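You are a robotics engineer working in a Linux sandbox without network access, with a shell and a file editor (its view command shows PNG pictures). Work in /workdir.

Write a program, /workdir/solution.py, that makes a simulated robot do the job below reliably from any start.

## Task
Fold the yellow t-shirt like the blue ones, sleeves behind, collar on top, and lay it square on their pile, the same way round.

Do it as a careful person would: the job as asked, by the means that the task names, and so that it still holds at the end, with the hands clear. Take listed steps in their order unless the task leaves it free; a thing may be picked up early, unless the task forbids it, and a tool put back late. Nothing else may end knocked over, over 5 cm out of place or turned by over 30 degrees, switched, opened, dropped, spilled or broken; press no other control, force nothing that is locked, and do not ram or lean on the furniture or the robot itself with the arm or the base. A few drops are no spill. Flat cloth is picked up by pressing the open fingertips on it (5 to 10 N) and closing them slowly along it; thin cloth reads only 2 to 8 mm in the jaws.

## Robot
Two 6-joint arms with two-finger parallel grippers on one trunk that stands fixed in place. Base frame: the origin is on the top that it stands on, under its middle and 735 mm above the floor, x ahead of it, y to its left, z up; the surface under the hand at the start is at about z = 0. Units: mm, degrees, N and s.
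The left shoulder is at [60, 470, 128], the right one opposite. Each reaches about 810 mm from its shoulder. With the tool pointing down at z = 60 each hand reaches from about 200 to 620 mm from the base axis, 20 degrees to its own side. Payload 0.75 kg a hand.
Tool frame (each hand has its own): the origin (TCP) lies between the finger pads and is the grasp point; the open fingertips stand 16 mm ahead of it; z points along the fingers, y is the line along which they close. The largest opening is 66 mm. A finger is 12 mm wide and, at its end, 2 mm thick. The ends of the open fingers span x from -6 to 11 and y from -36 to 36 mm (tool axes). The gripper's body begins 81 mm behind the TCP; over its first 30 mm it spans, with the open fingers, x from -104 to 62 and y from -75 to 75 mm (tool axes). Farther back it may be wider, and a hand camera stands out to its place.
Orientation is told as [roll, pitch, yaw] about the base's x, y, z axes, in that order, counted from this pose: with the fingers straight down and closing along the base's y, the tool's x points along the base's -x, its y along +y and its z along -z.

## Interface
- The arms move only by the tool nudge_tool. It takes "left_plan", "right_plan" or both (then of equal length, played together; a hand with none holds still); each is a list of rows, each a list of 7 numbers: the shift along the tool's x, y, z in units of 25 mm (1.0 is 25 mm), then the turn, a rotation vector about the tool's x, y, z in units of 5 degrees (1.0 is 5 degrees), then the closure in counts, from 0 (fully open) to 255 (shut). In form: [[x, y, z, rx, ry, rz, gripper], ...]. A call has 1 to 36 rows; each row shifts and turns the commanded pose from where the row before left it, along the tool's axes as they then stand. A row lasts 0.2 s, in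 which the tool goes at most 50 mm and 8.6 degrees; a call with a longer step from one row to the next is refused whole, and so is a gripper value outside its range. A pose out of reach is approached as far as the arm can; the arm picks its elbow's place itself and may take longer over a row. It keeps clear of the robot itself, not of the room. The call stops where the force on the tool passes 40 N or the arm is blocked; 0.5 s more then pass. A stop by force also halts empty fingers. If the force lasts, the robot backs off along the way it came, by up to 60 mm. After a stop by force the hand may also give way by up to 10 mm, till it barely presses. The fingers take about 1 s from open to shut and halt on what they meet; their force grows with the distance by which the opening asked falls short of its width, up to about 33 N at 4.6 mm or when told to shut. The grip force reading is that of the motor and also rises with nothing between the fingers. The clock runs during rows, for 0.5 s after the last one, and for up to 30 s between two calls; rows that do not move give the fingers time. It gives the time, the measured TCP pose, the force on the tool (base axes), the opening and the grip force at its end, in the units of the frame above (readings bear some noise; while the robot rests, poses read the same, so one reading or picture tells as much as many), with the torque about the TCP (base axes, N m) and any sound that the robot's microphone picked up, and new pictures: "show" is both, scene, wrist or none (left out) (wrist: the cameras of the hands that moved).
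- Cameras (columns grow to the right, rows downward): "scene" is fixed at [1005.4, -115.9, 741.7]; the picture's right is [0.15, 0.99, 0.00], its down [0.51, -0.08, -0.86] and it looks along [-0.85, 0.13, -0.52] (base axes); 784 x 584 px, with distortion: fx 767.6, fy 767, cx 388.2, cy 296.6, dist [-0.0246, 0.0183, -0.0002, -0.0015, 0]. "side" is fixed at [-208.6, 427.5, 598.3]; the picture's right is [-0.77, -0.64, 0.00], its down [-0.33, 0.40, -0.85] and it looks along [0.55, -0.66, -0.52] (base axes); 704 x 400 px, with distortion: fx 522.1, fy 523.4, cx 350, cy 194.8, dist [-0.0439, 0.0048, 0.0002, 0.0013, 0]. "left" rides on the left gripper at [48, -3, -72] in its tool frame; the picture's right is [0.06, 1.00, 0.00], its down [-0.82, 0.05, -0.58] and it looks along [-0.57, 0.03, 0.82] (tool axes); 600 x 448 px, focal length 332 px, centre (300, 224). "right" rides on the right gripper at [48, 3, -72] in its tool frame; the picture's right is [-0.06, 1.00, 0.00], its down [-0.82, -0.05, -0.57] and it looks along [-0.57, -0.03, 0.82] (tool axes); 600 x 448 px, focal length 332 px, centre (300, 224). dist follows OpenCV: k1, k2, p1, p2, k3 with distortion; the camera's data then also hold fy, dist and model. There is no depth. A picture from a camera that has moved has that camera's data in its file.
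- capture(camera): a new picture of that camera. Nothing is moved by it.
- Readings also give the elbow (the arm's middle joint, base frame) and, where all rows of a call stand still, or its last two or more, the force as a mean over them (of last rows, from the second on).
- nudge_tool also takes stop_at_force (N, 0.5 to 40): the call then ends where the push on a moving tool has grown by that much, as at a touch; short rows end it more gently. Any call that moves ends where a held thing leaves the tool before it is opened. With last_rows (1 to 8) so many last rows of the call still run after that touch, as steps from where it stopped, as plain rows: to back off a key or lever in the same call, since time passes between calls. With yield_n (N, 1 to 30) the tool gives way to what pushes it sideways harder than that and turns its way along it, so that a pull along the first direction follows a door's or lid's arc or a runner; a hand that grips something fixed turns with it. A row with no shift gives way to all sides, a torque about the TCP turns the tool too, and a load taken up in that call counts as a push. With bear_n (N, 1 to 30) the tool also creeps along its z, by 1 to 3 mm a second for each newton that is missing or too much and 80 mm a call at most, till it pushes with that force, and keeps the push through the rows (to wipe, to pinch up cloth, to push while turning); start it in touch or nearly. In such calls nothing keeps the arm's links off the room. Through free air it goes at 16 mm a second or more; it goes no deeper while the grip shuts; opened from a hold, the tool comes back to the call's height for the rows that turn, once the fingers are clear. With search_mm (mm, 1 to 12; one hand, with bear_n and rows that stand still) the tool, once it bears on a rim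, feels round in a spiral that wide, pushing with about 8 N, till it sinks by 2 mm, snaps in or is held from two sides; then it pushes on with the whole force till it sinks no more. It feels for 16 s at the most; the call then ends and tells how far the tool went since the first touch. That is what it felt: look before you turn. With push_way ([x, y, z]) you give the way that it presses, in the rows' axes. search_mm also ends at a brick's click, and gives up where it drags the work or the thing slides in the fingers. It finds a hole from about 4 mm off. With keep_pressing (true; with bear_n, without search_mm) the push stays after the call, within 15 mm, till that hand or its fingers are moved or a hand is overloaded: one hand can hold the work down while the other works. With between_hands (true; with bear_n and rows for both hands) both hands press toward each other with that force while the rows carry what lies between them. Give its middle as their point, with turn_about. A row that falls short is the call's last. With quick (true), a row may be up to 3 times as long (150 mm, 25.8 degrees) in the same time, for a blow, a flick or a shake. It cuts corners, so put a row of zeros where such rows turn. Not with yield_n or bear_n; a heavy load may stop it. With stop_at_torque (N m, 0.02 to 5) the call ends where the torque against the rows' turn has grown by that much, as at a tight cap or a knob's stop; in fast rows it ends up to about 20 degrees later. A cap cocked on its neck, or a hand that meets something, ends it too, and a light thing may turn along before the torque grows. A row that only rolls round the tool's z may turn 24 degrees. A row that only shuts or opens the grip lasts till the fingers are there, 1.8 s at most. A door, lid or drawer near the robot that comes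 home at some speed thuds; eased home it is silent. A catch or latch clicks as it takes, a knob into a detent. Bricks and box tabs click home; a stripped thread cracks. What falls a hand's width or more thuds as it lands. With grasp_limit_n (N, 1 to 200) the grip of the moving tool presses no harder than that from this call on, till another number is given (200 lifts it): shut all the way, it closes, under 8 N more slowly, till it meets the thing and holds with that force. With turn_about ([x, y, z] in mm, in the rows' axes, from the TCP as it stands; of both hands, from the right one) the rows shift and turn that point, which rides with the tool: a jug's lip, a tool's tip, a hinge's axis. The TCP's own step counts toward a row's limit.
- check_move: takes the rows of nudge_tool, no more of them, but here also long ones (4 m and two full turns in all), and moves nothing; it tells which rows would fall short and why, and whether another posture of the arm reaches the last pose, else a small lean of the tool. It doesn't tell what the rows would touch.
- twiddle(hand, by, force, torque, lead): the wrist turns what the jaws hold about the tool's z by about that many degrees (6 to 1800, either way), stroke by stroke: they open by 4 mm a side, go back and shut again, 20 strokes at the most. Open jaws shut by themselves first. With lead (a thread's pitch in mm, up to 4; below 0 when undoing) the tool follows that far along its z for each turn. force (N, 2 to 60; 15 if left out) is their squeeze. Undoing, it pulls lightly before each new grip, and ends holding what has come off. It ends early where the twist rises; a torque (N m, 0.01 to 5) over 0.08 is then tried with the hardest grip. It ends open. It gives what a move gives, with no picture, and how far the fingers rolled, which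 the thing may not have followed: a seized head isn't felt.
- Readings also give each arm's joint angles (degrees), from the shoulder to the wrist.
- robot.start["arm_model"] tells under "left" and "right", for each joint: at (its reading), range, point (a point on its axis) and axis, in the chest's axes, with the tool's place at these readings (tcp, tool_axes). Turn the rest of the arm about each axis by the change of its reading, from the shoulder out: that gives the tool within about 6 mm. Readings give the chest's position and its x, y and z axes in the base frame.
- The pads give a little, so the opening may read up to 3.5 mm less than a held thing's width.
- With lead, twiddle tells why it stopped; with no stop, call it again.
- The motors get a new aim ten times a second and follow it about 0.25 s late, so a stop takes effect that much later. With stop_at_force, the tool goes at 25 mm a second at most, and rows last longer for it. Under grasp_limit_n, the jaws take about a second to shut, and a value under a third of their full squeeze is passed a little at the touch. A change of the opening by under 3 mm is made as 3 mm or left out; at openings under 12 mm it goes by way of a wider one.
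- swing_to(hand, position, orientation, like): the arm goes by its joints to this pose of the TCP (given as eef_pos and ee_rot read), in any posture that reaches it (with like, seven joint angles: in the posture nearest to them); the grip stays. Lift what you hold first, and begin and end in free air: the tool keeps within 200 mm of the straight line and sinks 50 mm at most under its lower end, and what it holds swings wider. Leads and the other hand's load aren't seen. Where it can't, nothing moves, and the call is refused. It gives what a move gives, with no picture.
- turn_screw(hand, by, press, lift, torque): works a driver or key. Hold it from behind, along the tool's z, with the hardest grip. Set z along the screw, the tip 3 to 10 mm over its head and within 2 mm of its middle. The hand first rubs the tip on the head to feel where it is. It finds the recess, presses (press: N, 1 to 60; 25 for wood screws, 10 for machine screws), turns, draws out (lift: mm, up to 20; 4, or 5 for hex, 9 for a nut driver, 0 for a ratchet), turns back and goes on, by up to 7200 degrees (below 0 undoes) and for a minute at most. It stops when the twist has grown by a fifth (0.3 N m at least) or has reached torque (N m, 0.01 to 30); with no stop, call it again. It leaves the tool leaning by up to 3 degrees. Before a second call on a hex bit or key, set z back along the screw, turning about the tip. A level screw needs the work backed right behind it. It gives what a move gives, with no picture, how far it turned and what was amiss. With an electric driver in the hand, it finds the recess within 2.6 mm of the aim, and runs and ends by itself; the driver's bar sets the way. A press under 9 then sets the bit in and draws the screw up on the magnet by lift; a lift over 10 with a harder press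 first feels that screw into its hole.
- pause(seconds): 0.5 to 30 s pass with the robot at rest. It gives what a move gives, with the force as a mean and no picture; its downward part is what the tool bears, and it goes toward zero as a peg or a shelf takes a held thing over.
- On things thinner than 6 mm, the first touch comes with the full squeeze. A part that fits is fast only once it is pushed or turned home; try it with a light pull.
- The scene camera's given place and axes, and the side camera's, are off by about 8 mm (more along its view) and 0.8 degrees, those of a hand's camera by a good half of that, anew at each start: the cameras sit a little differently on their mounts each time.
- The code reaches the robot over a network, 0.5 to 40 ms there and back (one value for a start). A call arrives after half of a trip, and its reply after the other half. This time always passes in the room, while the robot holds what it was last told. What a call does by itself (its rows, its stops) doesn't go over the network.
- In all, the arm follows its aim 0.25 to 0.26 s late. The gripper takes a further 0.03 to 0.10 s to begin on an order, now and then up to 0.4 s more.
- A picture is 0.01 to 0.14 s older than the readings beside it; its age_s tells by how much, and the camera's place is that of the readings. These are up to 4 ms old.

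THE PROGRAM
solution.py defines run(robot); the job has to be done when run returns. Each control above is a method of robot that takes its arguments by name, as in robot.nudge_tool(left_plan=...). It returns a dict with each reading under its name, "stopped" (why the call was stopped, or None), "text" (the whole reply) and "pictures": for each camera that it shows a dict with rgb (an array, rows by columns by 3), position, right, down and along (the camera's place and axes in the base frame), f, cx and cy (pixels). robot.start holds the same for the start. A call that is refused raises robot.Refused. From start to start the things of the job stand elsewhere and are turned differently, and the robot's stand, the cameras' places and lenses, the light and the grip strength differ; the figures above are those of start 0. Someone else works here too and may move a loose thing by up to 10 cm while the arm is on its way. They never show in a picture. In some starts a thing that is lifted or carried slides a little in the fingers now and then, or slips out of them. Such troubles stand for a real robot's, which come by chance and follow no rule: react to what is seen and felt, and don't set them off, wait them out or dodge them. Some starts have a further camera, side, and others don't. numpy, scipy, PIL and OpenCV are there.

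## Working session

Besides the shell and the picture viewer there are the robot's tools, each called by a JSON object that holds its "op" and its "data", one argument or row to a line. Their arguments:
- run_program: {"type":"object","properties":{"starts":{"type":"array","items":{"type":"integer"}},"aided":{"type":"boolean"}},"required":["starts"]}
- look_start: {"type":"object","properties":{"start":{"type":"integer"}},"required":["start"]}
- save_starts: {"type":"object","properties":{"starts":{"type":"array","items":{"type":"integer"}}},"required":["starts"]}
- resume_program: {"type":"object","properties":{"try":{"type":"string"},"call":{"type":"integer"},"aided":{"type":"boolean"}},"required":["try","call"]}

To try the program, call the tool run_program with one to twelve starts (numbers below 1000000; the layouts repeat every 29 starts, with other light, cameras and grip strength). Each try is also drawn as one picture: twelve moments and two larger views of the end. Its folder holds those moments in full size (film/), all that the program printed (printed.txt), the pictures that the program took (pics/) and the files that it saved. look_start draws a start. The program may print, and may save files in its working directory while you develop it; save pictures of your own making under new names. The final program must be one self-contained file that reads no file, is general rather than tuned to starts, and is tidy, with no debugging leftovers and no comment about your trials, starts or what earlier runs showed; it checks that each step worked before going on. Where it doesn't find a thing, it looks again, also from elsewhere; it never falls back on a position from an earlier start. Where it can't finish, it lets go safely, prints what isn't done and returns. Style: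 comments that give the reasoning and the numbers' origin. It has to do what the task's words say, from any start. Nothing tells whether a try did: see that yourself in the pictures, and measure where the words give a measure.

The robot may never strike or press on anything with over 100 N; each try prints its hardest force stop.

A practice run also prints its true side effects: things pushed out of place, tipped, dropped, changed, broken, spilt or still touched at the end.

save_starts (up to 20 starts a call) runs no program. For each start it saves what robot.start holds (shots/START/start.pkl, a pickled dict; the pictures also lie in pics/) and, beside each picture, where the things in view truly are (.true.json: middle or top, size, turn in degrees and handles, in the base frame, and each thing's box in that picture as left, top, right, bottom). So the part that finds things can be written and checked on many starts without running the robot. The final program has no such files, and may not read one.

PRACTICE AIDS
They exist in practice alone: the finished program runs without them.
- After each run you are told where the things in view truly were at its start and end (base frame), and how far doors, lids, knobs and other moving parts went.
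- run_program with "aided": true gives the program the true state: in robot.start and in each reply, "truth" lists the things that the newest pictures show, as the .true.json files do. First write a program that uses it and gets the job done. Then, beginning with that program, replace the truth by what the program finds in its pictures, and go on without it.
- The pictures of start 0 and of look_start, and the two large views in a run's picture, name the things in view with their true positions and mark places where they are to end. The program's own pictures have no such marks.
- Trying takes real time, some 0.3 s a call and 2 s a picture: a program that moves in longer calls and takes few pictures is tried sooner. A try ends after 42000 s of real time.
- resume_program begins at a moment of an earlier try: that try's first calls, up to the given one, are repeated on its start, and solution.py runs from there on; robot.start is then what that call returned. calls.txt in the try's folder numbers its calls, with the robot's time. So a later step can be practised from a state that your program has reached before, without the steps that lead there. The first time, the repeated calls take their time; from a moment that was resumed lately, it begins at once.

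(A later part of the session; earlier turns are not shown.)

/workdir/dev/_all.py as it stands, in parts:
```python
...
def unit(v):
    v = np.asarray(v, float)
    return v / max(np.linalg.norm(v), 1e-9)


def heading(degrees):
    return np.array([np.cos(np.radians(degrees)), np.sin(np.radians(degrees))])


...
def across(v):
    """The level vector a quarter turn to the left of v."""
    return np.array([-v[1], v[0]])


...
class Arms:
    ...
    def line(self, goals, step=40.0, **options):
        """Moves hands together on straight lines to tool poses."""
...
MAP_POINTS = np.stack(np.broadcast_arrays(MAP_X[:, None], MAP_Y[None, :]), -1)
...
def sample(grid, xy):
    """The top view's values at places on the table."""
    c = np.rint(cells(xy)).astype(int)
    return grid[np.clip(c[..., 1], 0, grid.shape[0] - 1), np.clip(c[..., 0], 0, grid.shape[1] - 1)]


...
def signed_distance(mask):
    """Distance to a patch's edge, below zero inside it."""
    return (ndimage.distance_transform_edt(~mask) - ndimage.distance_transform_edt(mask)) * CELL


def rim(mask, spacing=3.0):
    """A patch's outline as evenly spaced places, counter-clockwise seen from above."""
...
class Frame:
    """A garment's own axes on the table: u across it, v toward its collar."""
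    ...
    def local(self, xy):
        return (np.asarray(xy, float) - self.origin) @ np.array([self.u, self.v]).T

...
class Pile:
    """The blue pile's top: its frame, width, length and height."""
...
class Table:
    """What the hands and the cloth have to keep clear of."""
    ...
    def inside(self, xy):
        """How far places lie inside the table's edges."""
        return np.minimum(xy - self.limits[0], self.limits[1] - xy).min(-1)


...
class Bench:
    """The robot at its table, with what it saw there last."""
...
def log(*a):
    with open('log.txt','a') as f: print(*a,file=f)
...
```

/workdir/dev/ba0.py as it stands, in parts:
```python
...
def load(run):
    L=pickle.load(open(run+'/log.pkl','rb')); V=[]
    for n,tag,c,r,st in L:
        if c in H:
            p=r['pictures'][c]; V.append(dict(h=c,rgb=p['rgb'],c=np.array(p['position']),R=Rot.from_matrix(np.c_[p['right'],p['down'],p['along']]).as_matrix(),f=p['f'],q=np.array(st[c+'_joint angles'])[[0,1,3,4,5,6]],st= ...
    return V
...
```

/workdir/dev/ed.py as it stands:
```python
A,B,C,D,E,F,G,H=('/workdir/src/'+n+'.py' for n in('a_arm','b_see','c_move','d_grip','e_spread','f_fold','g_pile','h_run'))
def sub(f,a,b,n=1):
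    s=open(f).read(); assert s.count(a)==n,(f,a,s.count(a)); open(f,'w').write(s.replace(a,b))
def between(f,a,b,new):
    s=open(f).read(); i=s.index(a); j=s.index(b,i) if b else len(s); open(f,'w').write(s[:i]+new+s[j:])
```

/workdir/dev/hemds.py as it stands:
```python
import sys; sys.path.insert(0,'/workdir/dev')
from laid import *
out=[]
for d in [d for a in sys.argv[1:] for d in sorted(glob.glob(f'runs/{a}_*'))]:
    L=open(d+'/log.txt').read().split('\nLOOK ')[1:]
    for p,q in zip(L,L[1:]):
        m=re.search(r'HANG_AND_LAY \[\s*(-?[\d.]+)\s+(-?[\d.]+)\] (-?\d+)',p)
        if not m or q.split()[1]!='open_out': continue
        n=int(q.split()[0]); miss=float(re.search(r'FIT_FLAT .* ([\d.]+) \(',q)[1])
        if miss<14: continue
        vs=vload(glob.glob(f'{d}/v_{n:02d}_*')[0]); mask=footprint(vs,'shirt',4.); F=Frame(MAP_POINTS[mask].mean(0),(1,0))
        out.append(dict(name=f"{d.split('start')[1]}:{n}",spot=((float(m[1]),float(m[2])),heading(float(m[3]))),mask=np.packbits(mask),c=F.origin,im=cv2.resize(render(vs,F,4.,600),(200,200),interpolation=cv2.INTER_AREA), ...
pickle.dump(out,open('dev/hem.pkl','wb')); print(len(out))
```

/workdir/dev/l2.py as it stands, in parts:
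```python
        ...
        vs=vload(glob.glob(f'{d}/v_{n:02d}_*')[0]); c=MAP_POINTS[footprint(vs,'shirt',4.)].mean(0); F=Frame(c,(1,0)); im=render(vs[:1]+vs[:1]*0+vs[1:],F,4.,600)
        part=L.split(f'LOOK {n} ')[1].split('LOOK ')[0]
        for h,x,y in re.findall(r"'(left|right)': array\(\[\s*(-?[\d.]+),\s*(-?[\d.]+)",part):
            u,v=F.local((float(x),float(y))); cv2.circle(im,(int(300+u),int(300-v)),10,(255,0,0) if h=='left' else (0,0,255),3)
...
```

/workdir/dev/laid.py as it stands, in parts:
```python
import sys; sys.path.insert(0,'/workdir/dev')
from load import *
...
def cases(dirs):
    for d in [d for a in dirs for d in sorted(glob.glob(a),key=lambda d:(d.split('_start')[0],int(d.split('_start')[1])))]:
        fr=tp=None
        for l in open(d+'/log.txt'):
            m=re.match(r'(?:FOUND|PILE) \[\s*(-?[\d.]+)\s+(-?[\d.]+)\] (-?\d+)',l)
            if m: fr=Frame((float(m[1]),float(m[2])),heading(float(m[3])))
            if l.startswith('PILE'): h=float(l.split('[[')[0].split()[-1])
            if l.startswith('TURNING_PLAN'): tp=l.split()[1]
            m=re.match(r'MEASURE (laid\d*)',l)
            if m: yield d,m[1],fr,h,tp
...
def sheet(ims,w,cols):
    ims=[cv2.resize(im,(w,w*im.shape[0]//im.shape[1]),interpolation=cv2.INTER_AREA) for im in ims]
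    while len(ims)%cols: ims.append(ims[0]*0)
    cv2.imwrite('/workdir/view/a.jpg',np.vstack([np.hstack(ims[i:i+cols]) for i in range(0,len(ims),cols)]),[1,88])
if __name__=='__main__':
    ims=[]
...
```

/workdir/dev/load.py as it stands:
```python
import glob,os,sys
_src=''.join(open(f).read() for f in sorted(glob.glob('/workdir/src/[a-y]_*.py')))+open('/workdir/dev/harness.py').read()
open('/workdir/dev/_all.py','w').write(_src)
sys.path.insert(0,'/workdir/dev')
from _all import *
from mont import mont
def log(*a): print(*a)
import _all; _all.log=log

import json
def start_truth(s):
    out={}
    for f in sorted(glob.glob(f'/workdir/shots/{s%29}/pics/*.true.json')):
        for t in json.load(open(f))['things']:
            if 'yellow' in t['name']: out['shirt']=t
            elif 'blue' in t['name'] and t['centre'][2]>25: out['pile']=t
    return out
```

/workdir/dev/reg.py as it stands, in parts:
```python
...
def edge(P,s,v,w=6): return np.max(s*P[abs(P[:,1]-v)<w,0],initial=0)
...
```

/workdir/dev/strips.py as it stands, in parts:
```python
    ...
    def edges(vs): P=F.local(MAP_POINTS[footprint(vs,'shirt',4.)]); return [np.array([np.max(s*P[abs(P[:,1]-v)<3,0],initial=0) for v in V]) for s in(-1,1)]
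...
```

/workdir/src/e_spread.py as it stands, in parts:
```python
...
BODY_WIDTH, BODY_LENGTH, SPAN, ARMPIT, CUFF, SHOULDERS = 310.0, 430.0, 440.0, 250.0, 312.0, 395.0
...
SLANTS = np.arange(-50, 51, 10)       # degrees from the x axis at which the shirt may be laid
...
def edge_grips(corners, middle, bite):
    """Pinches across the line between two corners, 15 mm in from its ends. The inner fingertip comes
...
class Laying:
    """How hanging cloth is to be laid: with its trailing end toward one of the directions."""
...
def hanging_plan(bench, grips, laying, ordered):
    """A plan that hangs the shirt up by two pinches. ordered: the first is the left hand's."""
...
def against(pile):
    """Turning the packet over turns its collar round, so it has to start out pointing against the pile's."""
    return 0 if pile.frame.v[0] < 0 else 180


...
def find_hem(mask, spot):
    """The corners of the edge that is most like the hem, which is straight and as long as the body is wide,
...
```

```bash
cd /workdir && cat > dev/hemr.py <<'E'
import sys; sys.path.insert(0,'/workdir/dev')
from laid import *
from multiprocessing import Pool
def bench_for(r):
    s,n=r['name'].split(':'); T=open(glob.glob(f'runs/02[57]_start{s}/log.txt')[0]).read().split(f'\nLOOK {n} ')[0]
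    m=re.findall(r'\n(?:FOUND|PILE) \[\s*(-?[\d.]+)\s+(-?[\d.]+)\] (-?\d+)',T)[-1]; p=Pile.__new__(Pile); p.frame=Frame(np.float64(m[:2]),heading(float(m[2]))); p.width,p.length,p.height=188,223,34
    p.mask=(np.abs(p.frame.local(MAP_POINTS))<[89,106]).all(2); b=Bench.__new__(Bench); b.table=Table(np.array(eval('[['+re.search(r'\nPILE.*\[\[(.*)',T)[1])),p)
    b.mask=np.unpackbits(r['mask'])[:MAP_POINTS[...,0].size].reshape(MAP_POINTS.shape[:2])>0; b.outline=rim(b.mask&(b.table.room>18)&(b.table.inside(MAP_POINTS)>12)); return b
def one(r):
    b=bench_for(r); spot=Frame(*r['spot']); hem,miss=find_hem(b.mask,spot)
    if r['kind']!='tips' or miss>22 or abs(np.diff(spot.local(hem)[:,1])[0])<100: return
    grips,_=edge_grips(hem,b.outline.mean(0),24); p=hanging_plan(b,grips,Laying(b.table,SLANTS+against(b.table.pile),True),False)
    return f"{r['name']} m{miss:.0f} {hem.astype(int).tolist()} spot{spot.origin.astype(int).tolist()} c{p and round(p.cost)}".replace(', ',',')
if __name__=='__main__':
    with Pool(2) as P: print('; '.join(x for x in P.map(one,pickle.load(open('dev/hem.pkl','rb'))[::2]) if x))
E
OMP_NUM_THREADS=1 timeout 570 python3 dev/hemr.py
```

```text
60:14 m13 [[137,-215],[399,-115]] spot[140,-30] c144; 62:12 m10 [[111,-240],[374,-125]] spot[120,0] c150; 73:13 m8 [[258,-151],[534,-202]] spot[500,-15] c106; 77:11 m10 [[-2,-264],[281,-178]] spot[60,-30] c211; 77:13 m9 [[-1,-263],[285,-151]] spot[60,-15] c158; 80:11 m13 [[72,-198],[364,-115]] spot[120,-15] c122; 82:10 m4 [[552,283],[317,110]] spot[550,45] c79; 82:12 m11 [[552,273],[319,122]] spot[550,45] c82; 84:13 m6 [[394,156],[105,231]] spot[120,0] c179; 116:15 m7 [[586,245],[344,92]] spot[570,0] c76; 116:19 m17 [[380,-19],[575,-245]] spot[560,0] c68; 125:19 m12 [[618,269],[327,172]] spot[560,15] c123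; 130:13 m5 [[608,231],[358,88]] spot[560,30] c80; 131:14 m14 [[253,-123],[526,-202]] spot[500,0] c81; 131:16 m11 [[246,-127],[533,-199]] spot[500,0] c83; 132:15 m6 [[435,74],[205,259]] spot[170,30] c128; 132:17 m7 [[415,62],[204,259]] spot[170,30] c106; 132:19 m10 [[427,75],[205,273]] spot[170,30] c117; 132:21 m4 [[424,71],[208,269]] spot[170,30] c112; 132:24 m12 [[430,65],[209,273]] spot[170,30] c110; 132:26 m14 [[108,-205],[342,-46]] spot[170,30] c79; 132:28 m15 [[428,59],[206,263]] spot[170,30] c108; 132:30 m16 [[107,-203],[338,-49]] spot[170,30] c80; 133:14 m8 [[455,105],[208,291]] spot[180,45] c188; 138:13 m7 [[143,-237],[394,-105]] spot[150,0] c150; 138:15 m5 [[128,-215],[392,-96]] spot[150,0] c131; 138:17 m14 [[122,-191],[391,-113]] spot[150,0] c132; 138:19 m12 [[141,-235],[384,-102]] spot[150,0] c139; 142:16 m8 [[532,269],[267,167]] spot[540,15] c95; 142:18 m12 [[568,245],[307,167]] spot[550,15] c112; 142:20 m11 [[568,245],[314,119]] spot[560,0] c78; 142:23 m14 [[564,243],[323,92]] spot[560,0] c73; 142:25 m11 [[573,240],[332,81]] spot[560,0] c72; 144:23 m13 [[586,197],[313,153]] spot[550,15] c114
```

```bash
cd /workdir && python3 - <<'E'
import sys; sys.path.insert(0,'dev')
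from ed import *
between(E,'        ends, edge = outline[[first','    return min(edges','''        ends, edge = outline[[first, last]], np.roll(outline, -first, axis=0)[:(last - first) % len(outline)][6:-5]
        if len(edge) > 30 and spot.local(ends)[:, 1].max() > 70:
            bulge = np.abs((edge - edge[0]) @ across(unit(edge[-1] - edge[0]))).max()
            edges.append((ends, np.hypot((np.linalg.norm(ends[1] - ends[0]) - 0.95 * BODY_WIDTH) / 3, bulge)))
''')
E
python3 dev/hemds.py 023 024 025 026 027
cat > dev/hemt.py <<'E'
import sys; sys.path.insert(0,'/workdir/dev')
from laid import *
R=[]; T=[]
for r in pickle.load(open('dev/hem.pkl','rb')):
    if r['kind']!='tips': continue
    mask=np.unpackbits(r['mask'])[:MAP_POINTS[...,0].size].reshape(MAP_POINTS.shape[:2])>0; spot=Frame(*r['spot']); o=rim(mask)
    e,s=find_hem(mask,spot); F=Frame(r['c'],(1,0)); im=r['im'].copy()
    hem=np.array([o[np.argmax(spot.local(o)@w)] for w in((-1,1.2),(1,1.2))]); width,slant=np.diff(spot.local(hem),axis=0)[0]; bulge=np.abs(sample(signed_distance(mask),np.linspace(*hem,20))).max()
    if 0.8<width/BODY_WIDTH<1.1 and abs(slant)<width/4 and bulge<26:
        d=min(np.abs(e-hem).max(),np.abs(e-hem[::-1]).max()); T.append((round(s),round(d)))
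        if d<14 and s<13: continue
    p=np.int32((F.local(e)*[1,-1]+300)/3)
    cv2.line(im,tuple(p[0]),tuple(p[1]),(255,0,0),2); cv2.putText(im,f"{r['name']} {s:.0f}",(2,20),0,.8,(0,0,255),2); R.append((s,im))
print(sorted(T)); R.sort(key=lambda r:r[0]); sheet([r[1] for r in R if r[0]<21],118,16)
E
python3 dev/hemt.py
```

```text
343
[(2, 2), (2, 2), (3, 0), (3, 0), (3, 0), (3, 1), (3, 1), (3, 1), (3, 1), (3, 1), (3, 2), (3, 2), (3, 2), (3, 3), (4, 0), (4, 1), (4, 1), (4, 1), (4, 1), (4, 2), (4, 2), (5, 0), (5, 1), (5, 1), (5, 1), (5, 1), (5, 2), (5, 2), (5, 2), (5, 2), (5, 2), (5, 3), (5, 6), (6, 0), (6, 1), (6, 1), (6, 1), (6, 1), (6, 1), (6, 1), (6, 1), (6, 1), (6, 2), (6, 2), (6, 2), (6, 2), (6, 2), (6, 2), (6, 3), (6, 3), (6, 3), (6, 3), (6, 3), (7, 0), (7, 1), (7, 1), (7, 1), (7, 1), (7, 1), (7, 2), (7, 2), (7, 2), (7, 2), (7, 3), (7, 3), (7, 3), (7, 4), (7, 5), (8, 1), (8, 1), (8, 1), (8, 1), (8, 1), (8, 2), (8, 2), (8, 2), (8, 2), (8, 2), (8, 2), (8, 2), (8, 2), (8, 3), (8, 3), (8, 5), (8, 323), (9, 0), (9, 1), (9, 1), (9, 1), (9, 1), (9, 2), (9, 2), (9, 2), (9, 3), (9, 3), (9, 4), (9, 4), (10, 1), (10, 3), (10, 3), (10, 24), (10, 25), (11, 1), (11, 1), (11, 2), (13, 4), (14, 2), (14, 2), (15, 282), (16, 4), (18, 30)]
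```

View /workdir/view/a.jpg

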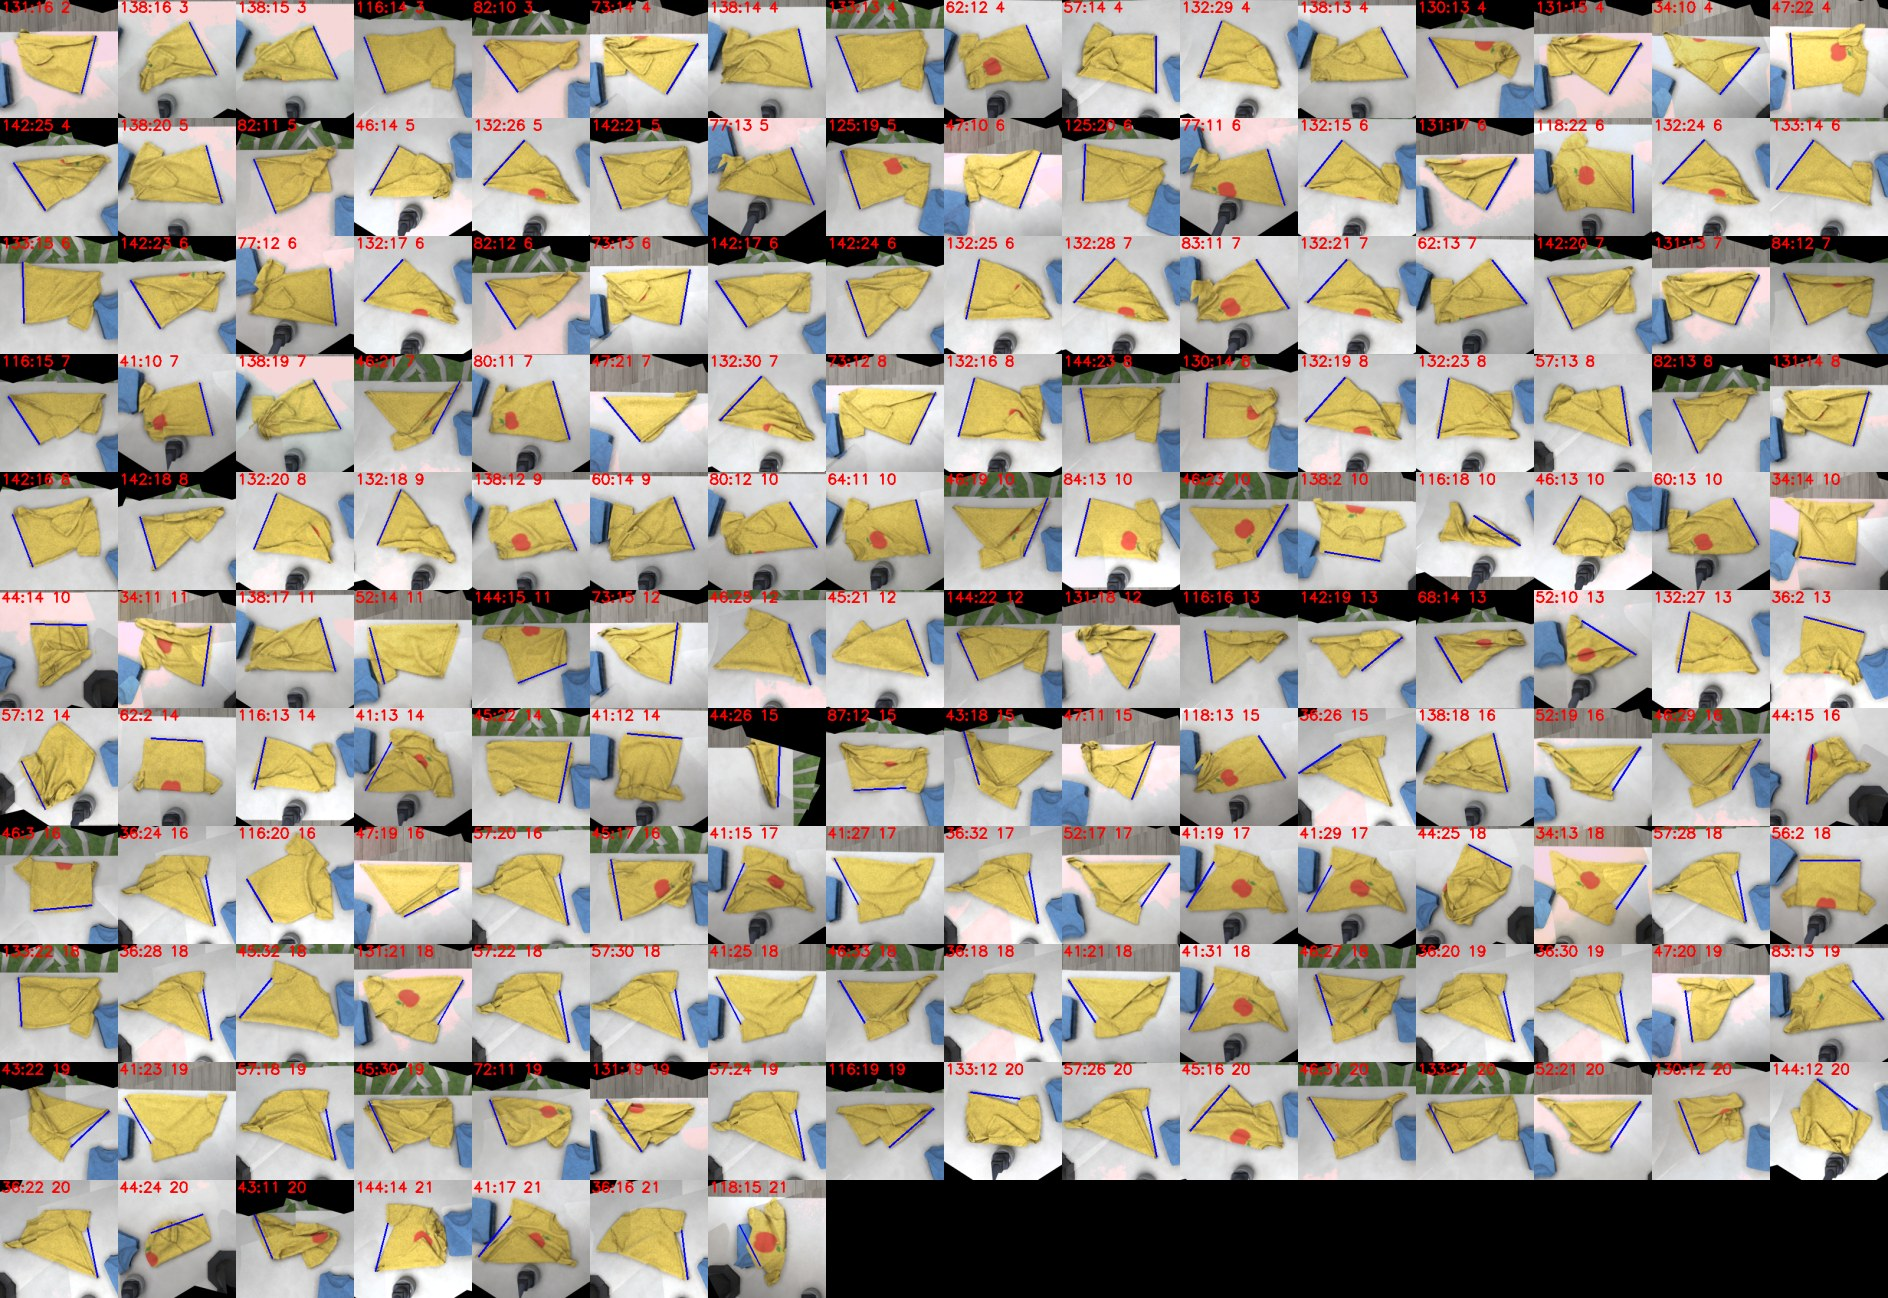

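```bash
cd /workdir && grep -B9 -A4 'passed its limit' runs/027_start138/log.txt | cut -c1-260;  sed -n '/bring_back call/,$p' runs/027_start120/log.txt | grep -v '^  c' | cut -c1-100 | sed -n 2,17p; grep -m1 ^PILE runs/027_start120/log.txt; sed -n '/bring_back call/,$p' runs/027_start130/log.txt | grep -v '^  c' | cut -c1-100 | sed -n 2,9p;  grep -m1 ^PILE runs/027_start130/log.txt
```

```text
PLAN 181 {'left': array([ 84., -65.]), 'right': array([  85., -178.])}
  c144 t=261.9 (+9.7 sim, 7 real) 36  l:[97, -54, 110] F[1, -3, 4] w65.8 r:[88, -177, 123] F[2, 8, 1] w65.8 
UNLIKE 0.0
UNLIKE 0.0
  c147 t=263.3 (+1.4 sim, 1 real) 3  l:[88, -53, 43] F[1, -2, 5] w33.8 r:[83, -175, 53] F[0, 1, 5] w33.8 ["left hand out of reach, approached as far as the arm can: row 3 (row 3: the arm would meet the robot's body; short by 9.0 mm and 0.0 degrees)"]
  c148 t=264.0 (+0.7 sim, 7 real) 1  l:[88, -50, 19] F[1, -1, 4] w33.8 r:[84, -180, 28] F[0, 2, 4] w33.8 
  c149 t=264.7 (+0.7 sim, 14 real) 1  l:[86, -50, 18] F[2, -2, 5] w33.8 r:[86, -179, 27] F[0, 3, 3] w33.8 
  c150 t=265.4 (+0.7 sim, 15 real) 1  l:[87, -50, 17] F[1, 4, 7] w34.1 r:[88, -176, 24] F[-2, -2, 19] w33.5 ["left hand out of reach, approached as far as the arm can: row 1 (row 1: the arm would meet the robot's body; short by 10.0 mm and 0.0 degrees)"]
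  c151 t=266.4 (+1.0 sim, 19 real) 1  l:[87, -50, 17] F[0, 4, 6] w34.1 r:[88, -175, 23] F[0, -7, 30] w33.5 ["left hand out of reach, approached as far as the arm can: row 1 (row 1: the arm would meet the robot's body; short by 12.0 mm and 1.0 degrees)"]
  c152 t=267.4 (+1.0 sim, 22 real) 1  l:[87, -50, 17] F[-1, 2, 2] w33.8 r:[88, -175, 24] F[0, -4, 6] w33.8 ["left hand out of reach, approached as far as the arm can: row 1 (row 1: the arm would meet the robot's body; short by 12.0 mm and 1.0 degrees)", 'stopp
PINCH l w33.8 tip[ 86. -66.  15.] tilt[-45.  -5.] el106 r w33.8 tip[  87. -173.   10.] tilt[16.  1.] el142
TROUBLE Trouble('a hand could not follow its path') ['until_done', 'act', 'pinch2', 'pinch2', 'pinch', 'follow']
  c153 t=268.5 (+1.1 sim, 19 real) 3  l:[88, -51, 103] F[0, 0, -6] w33.8 r:[82, -176, 116] F[0, 0, -6] w33.8 
  c154 t=276.4 (+7.9 sim, 6 real) 36  l:[236, 129, 398] F[0, 0, -5] w65.8 r:[230, -144, 395] F[-1, -4, -8] w65.8 
PUSHING_PLAN ['left'] cost 2 to [353. 426.] 144 (2.0s)
FOUND [359. 400.] 142 TRUE [([336, 430, 31], 143), ([338, 429, 10], 142)]
PUSHING_PLAN ['left'] cost 29 to [331. 422.] 142 (1.9s)
FOUND [349. 408.] 142 TRUE [([327, 436, 31], 144), ([329, 435, 10], 143)]
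PUSHING_PLAN ['left'] cost 18 to [321. 430.] 142 (2.0s)
FOUND [339. 414.] 142 TRUE [([316, 442, 31], 144), ([319, 441, 10], 144)]
PUSHING_PLAN ['left'] cost 1 to [360. 442.] 145 (2.0s)
FOUND [347. 428.] 143 TRUE [([325, 457, 31], 145), ([328, 456, 10], 145)]
PUSHING_PLAN ['left'] cost 17 to [327. 443.] 143 (2.0s)
FOUND [346. 431.] 143 TRUE [([323, 459, 31], 146), ([325, 458, 10], 145)]
PUSHING_PLAN ['left'] cost 17 to [326. 446.] 143 (1.9s)
FOUND [346. 432.] 143 TRUE [([323, 459, 31], 146), ([325, 458, 10], 145)]
PUSHING_PLAN ['left'] cost 16 to [326. 446.] 143 (1.8s)
FOUND [346. 431.] 143 TRUE [([323, 459, 31], 146), ([325, 458, 10], 145)]
PUSHING_PLAN ['left'] cost 17 to [326. 446.] 143 (1.9s)
FOUND [345. 432.] 143 TRUE [([321, 460, 31], 146), ([324, 458, 10], 145)]
PILE [337. 467.] 144 188.36176916001395 223.7811807660919 34.0 [[-210.0, -552.0], [510.0, 698.0]]
PUSHING_PLAN ['left'] cost 3 to [ 258. -212.] -5 (2.1s)
FOUND [ 258. -200.] -0 TRUE [([260, -215, 31], -2), ([256, -209, 10], -3)]
PUSHING_PLAN ['right'] cost 1 to [ 110. -181.] -14 (2.1s)
FOUND [ 107. -185.] -11 TRUE [([107, -198, 31], -13), ([106, -191, 10], -13)]
PUSHING_PLAN ['right'] cost 213 to [ 170. -200.] -17 (2.1s)
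FOUND [ 176. -197.] -14 TRUE [([174, -212, 31], -16), ([165, -204, 10], -16)]
PUSHING_PLAN ['right'] cost 1 to [ 128. -184.] -17 (2.1s)
FOUND [ 126. -186.] -14 TRUE [([125, -200, 31], -15), ([124, -193, 10], -16)]
PILE [ 123. -185.] -18 187.75007963645908 222.6270879967172 34.0 [[-56.0, -690.0], [662.0, 700.0]]
```

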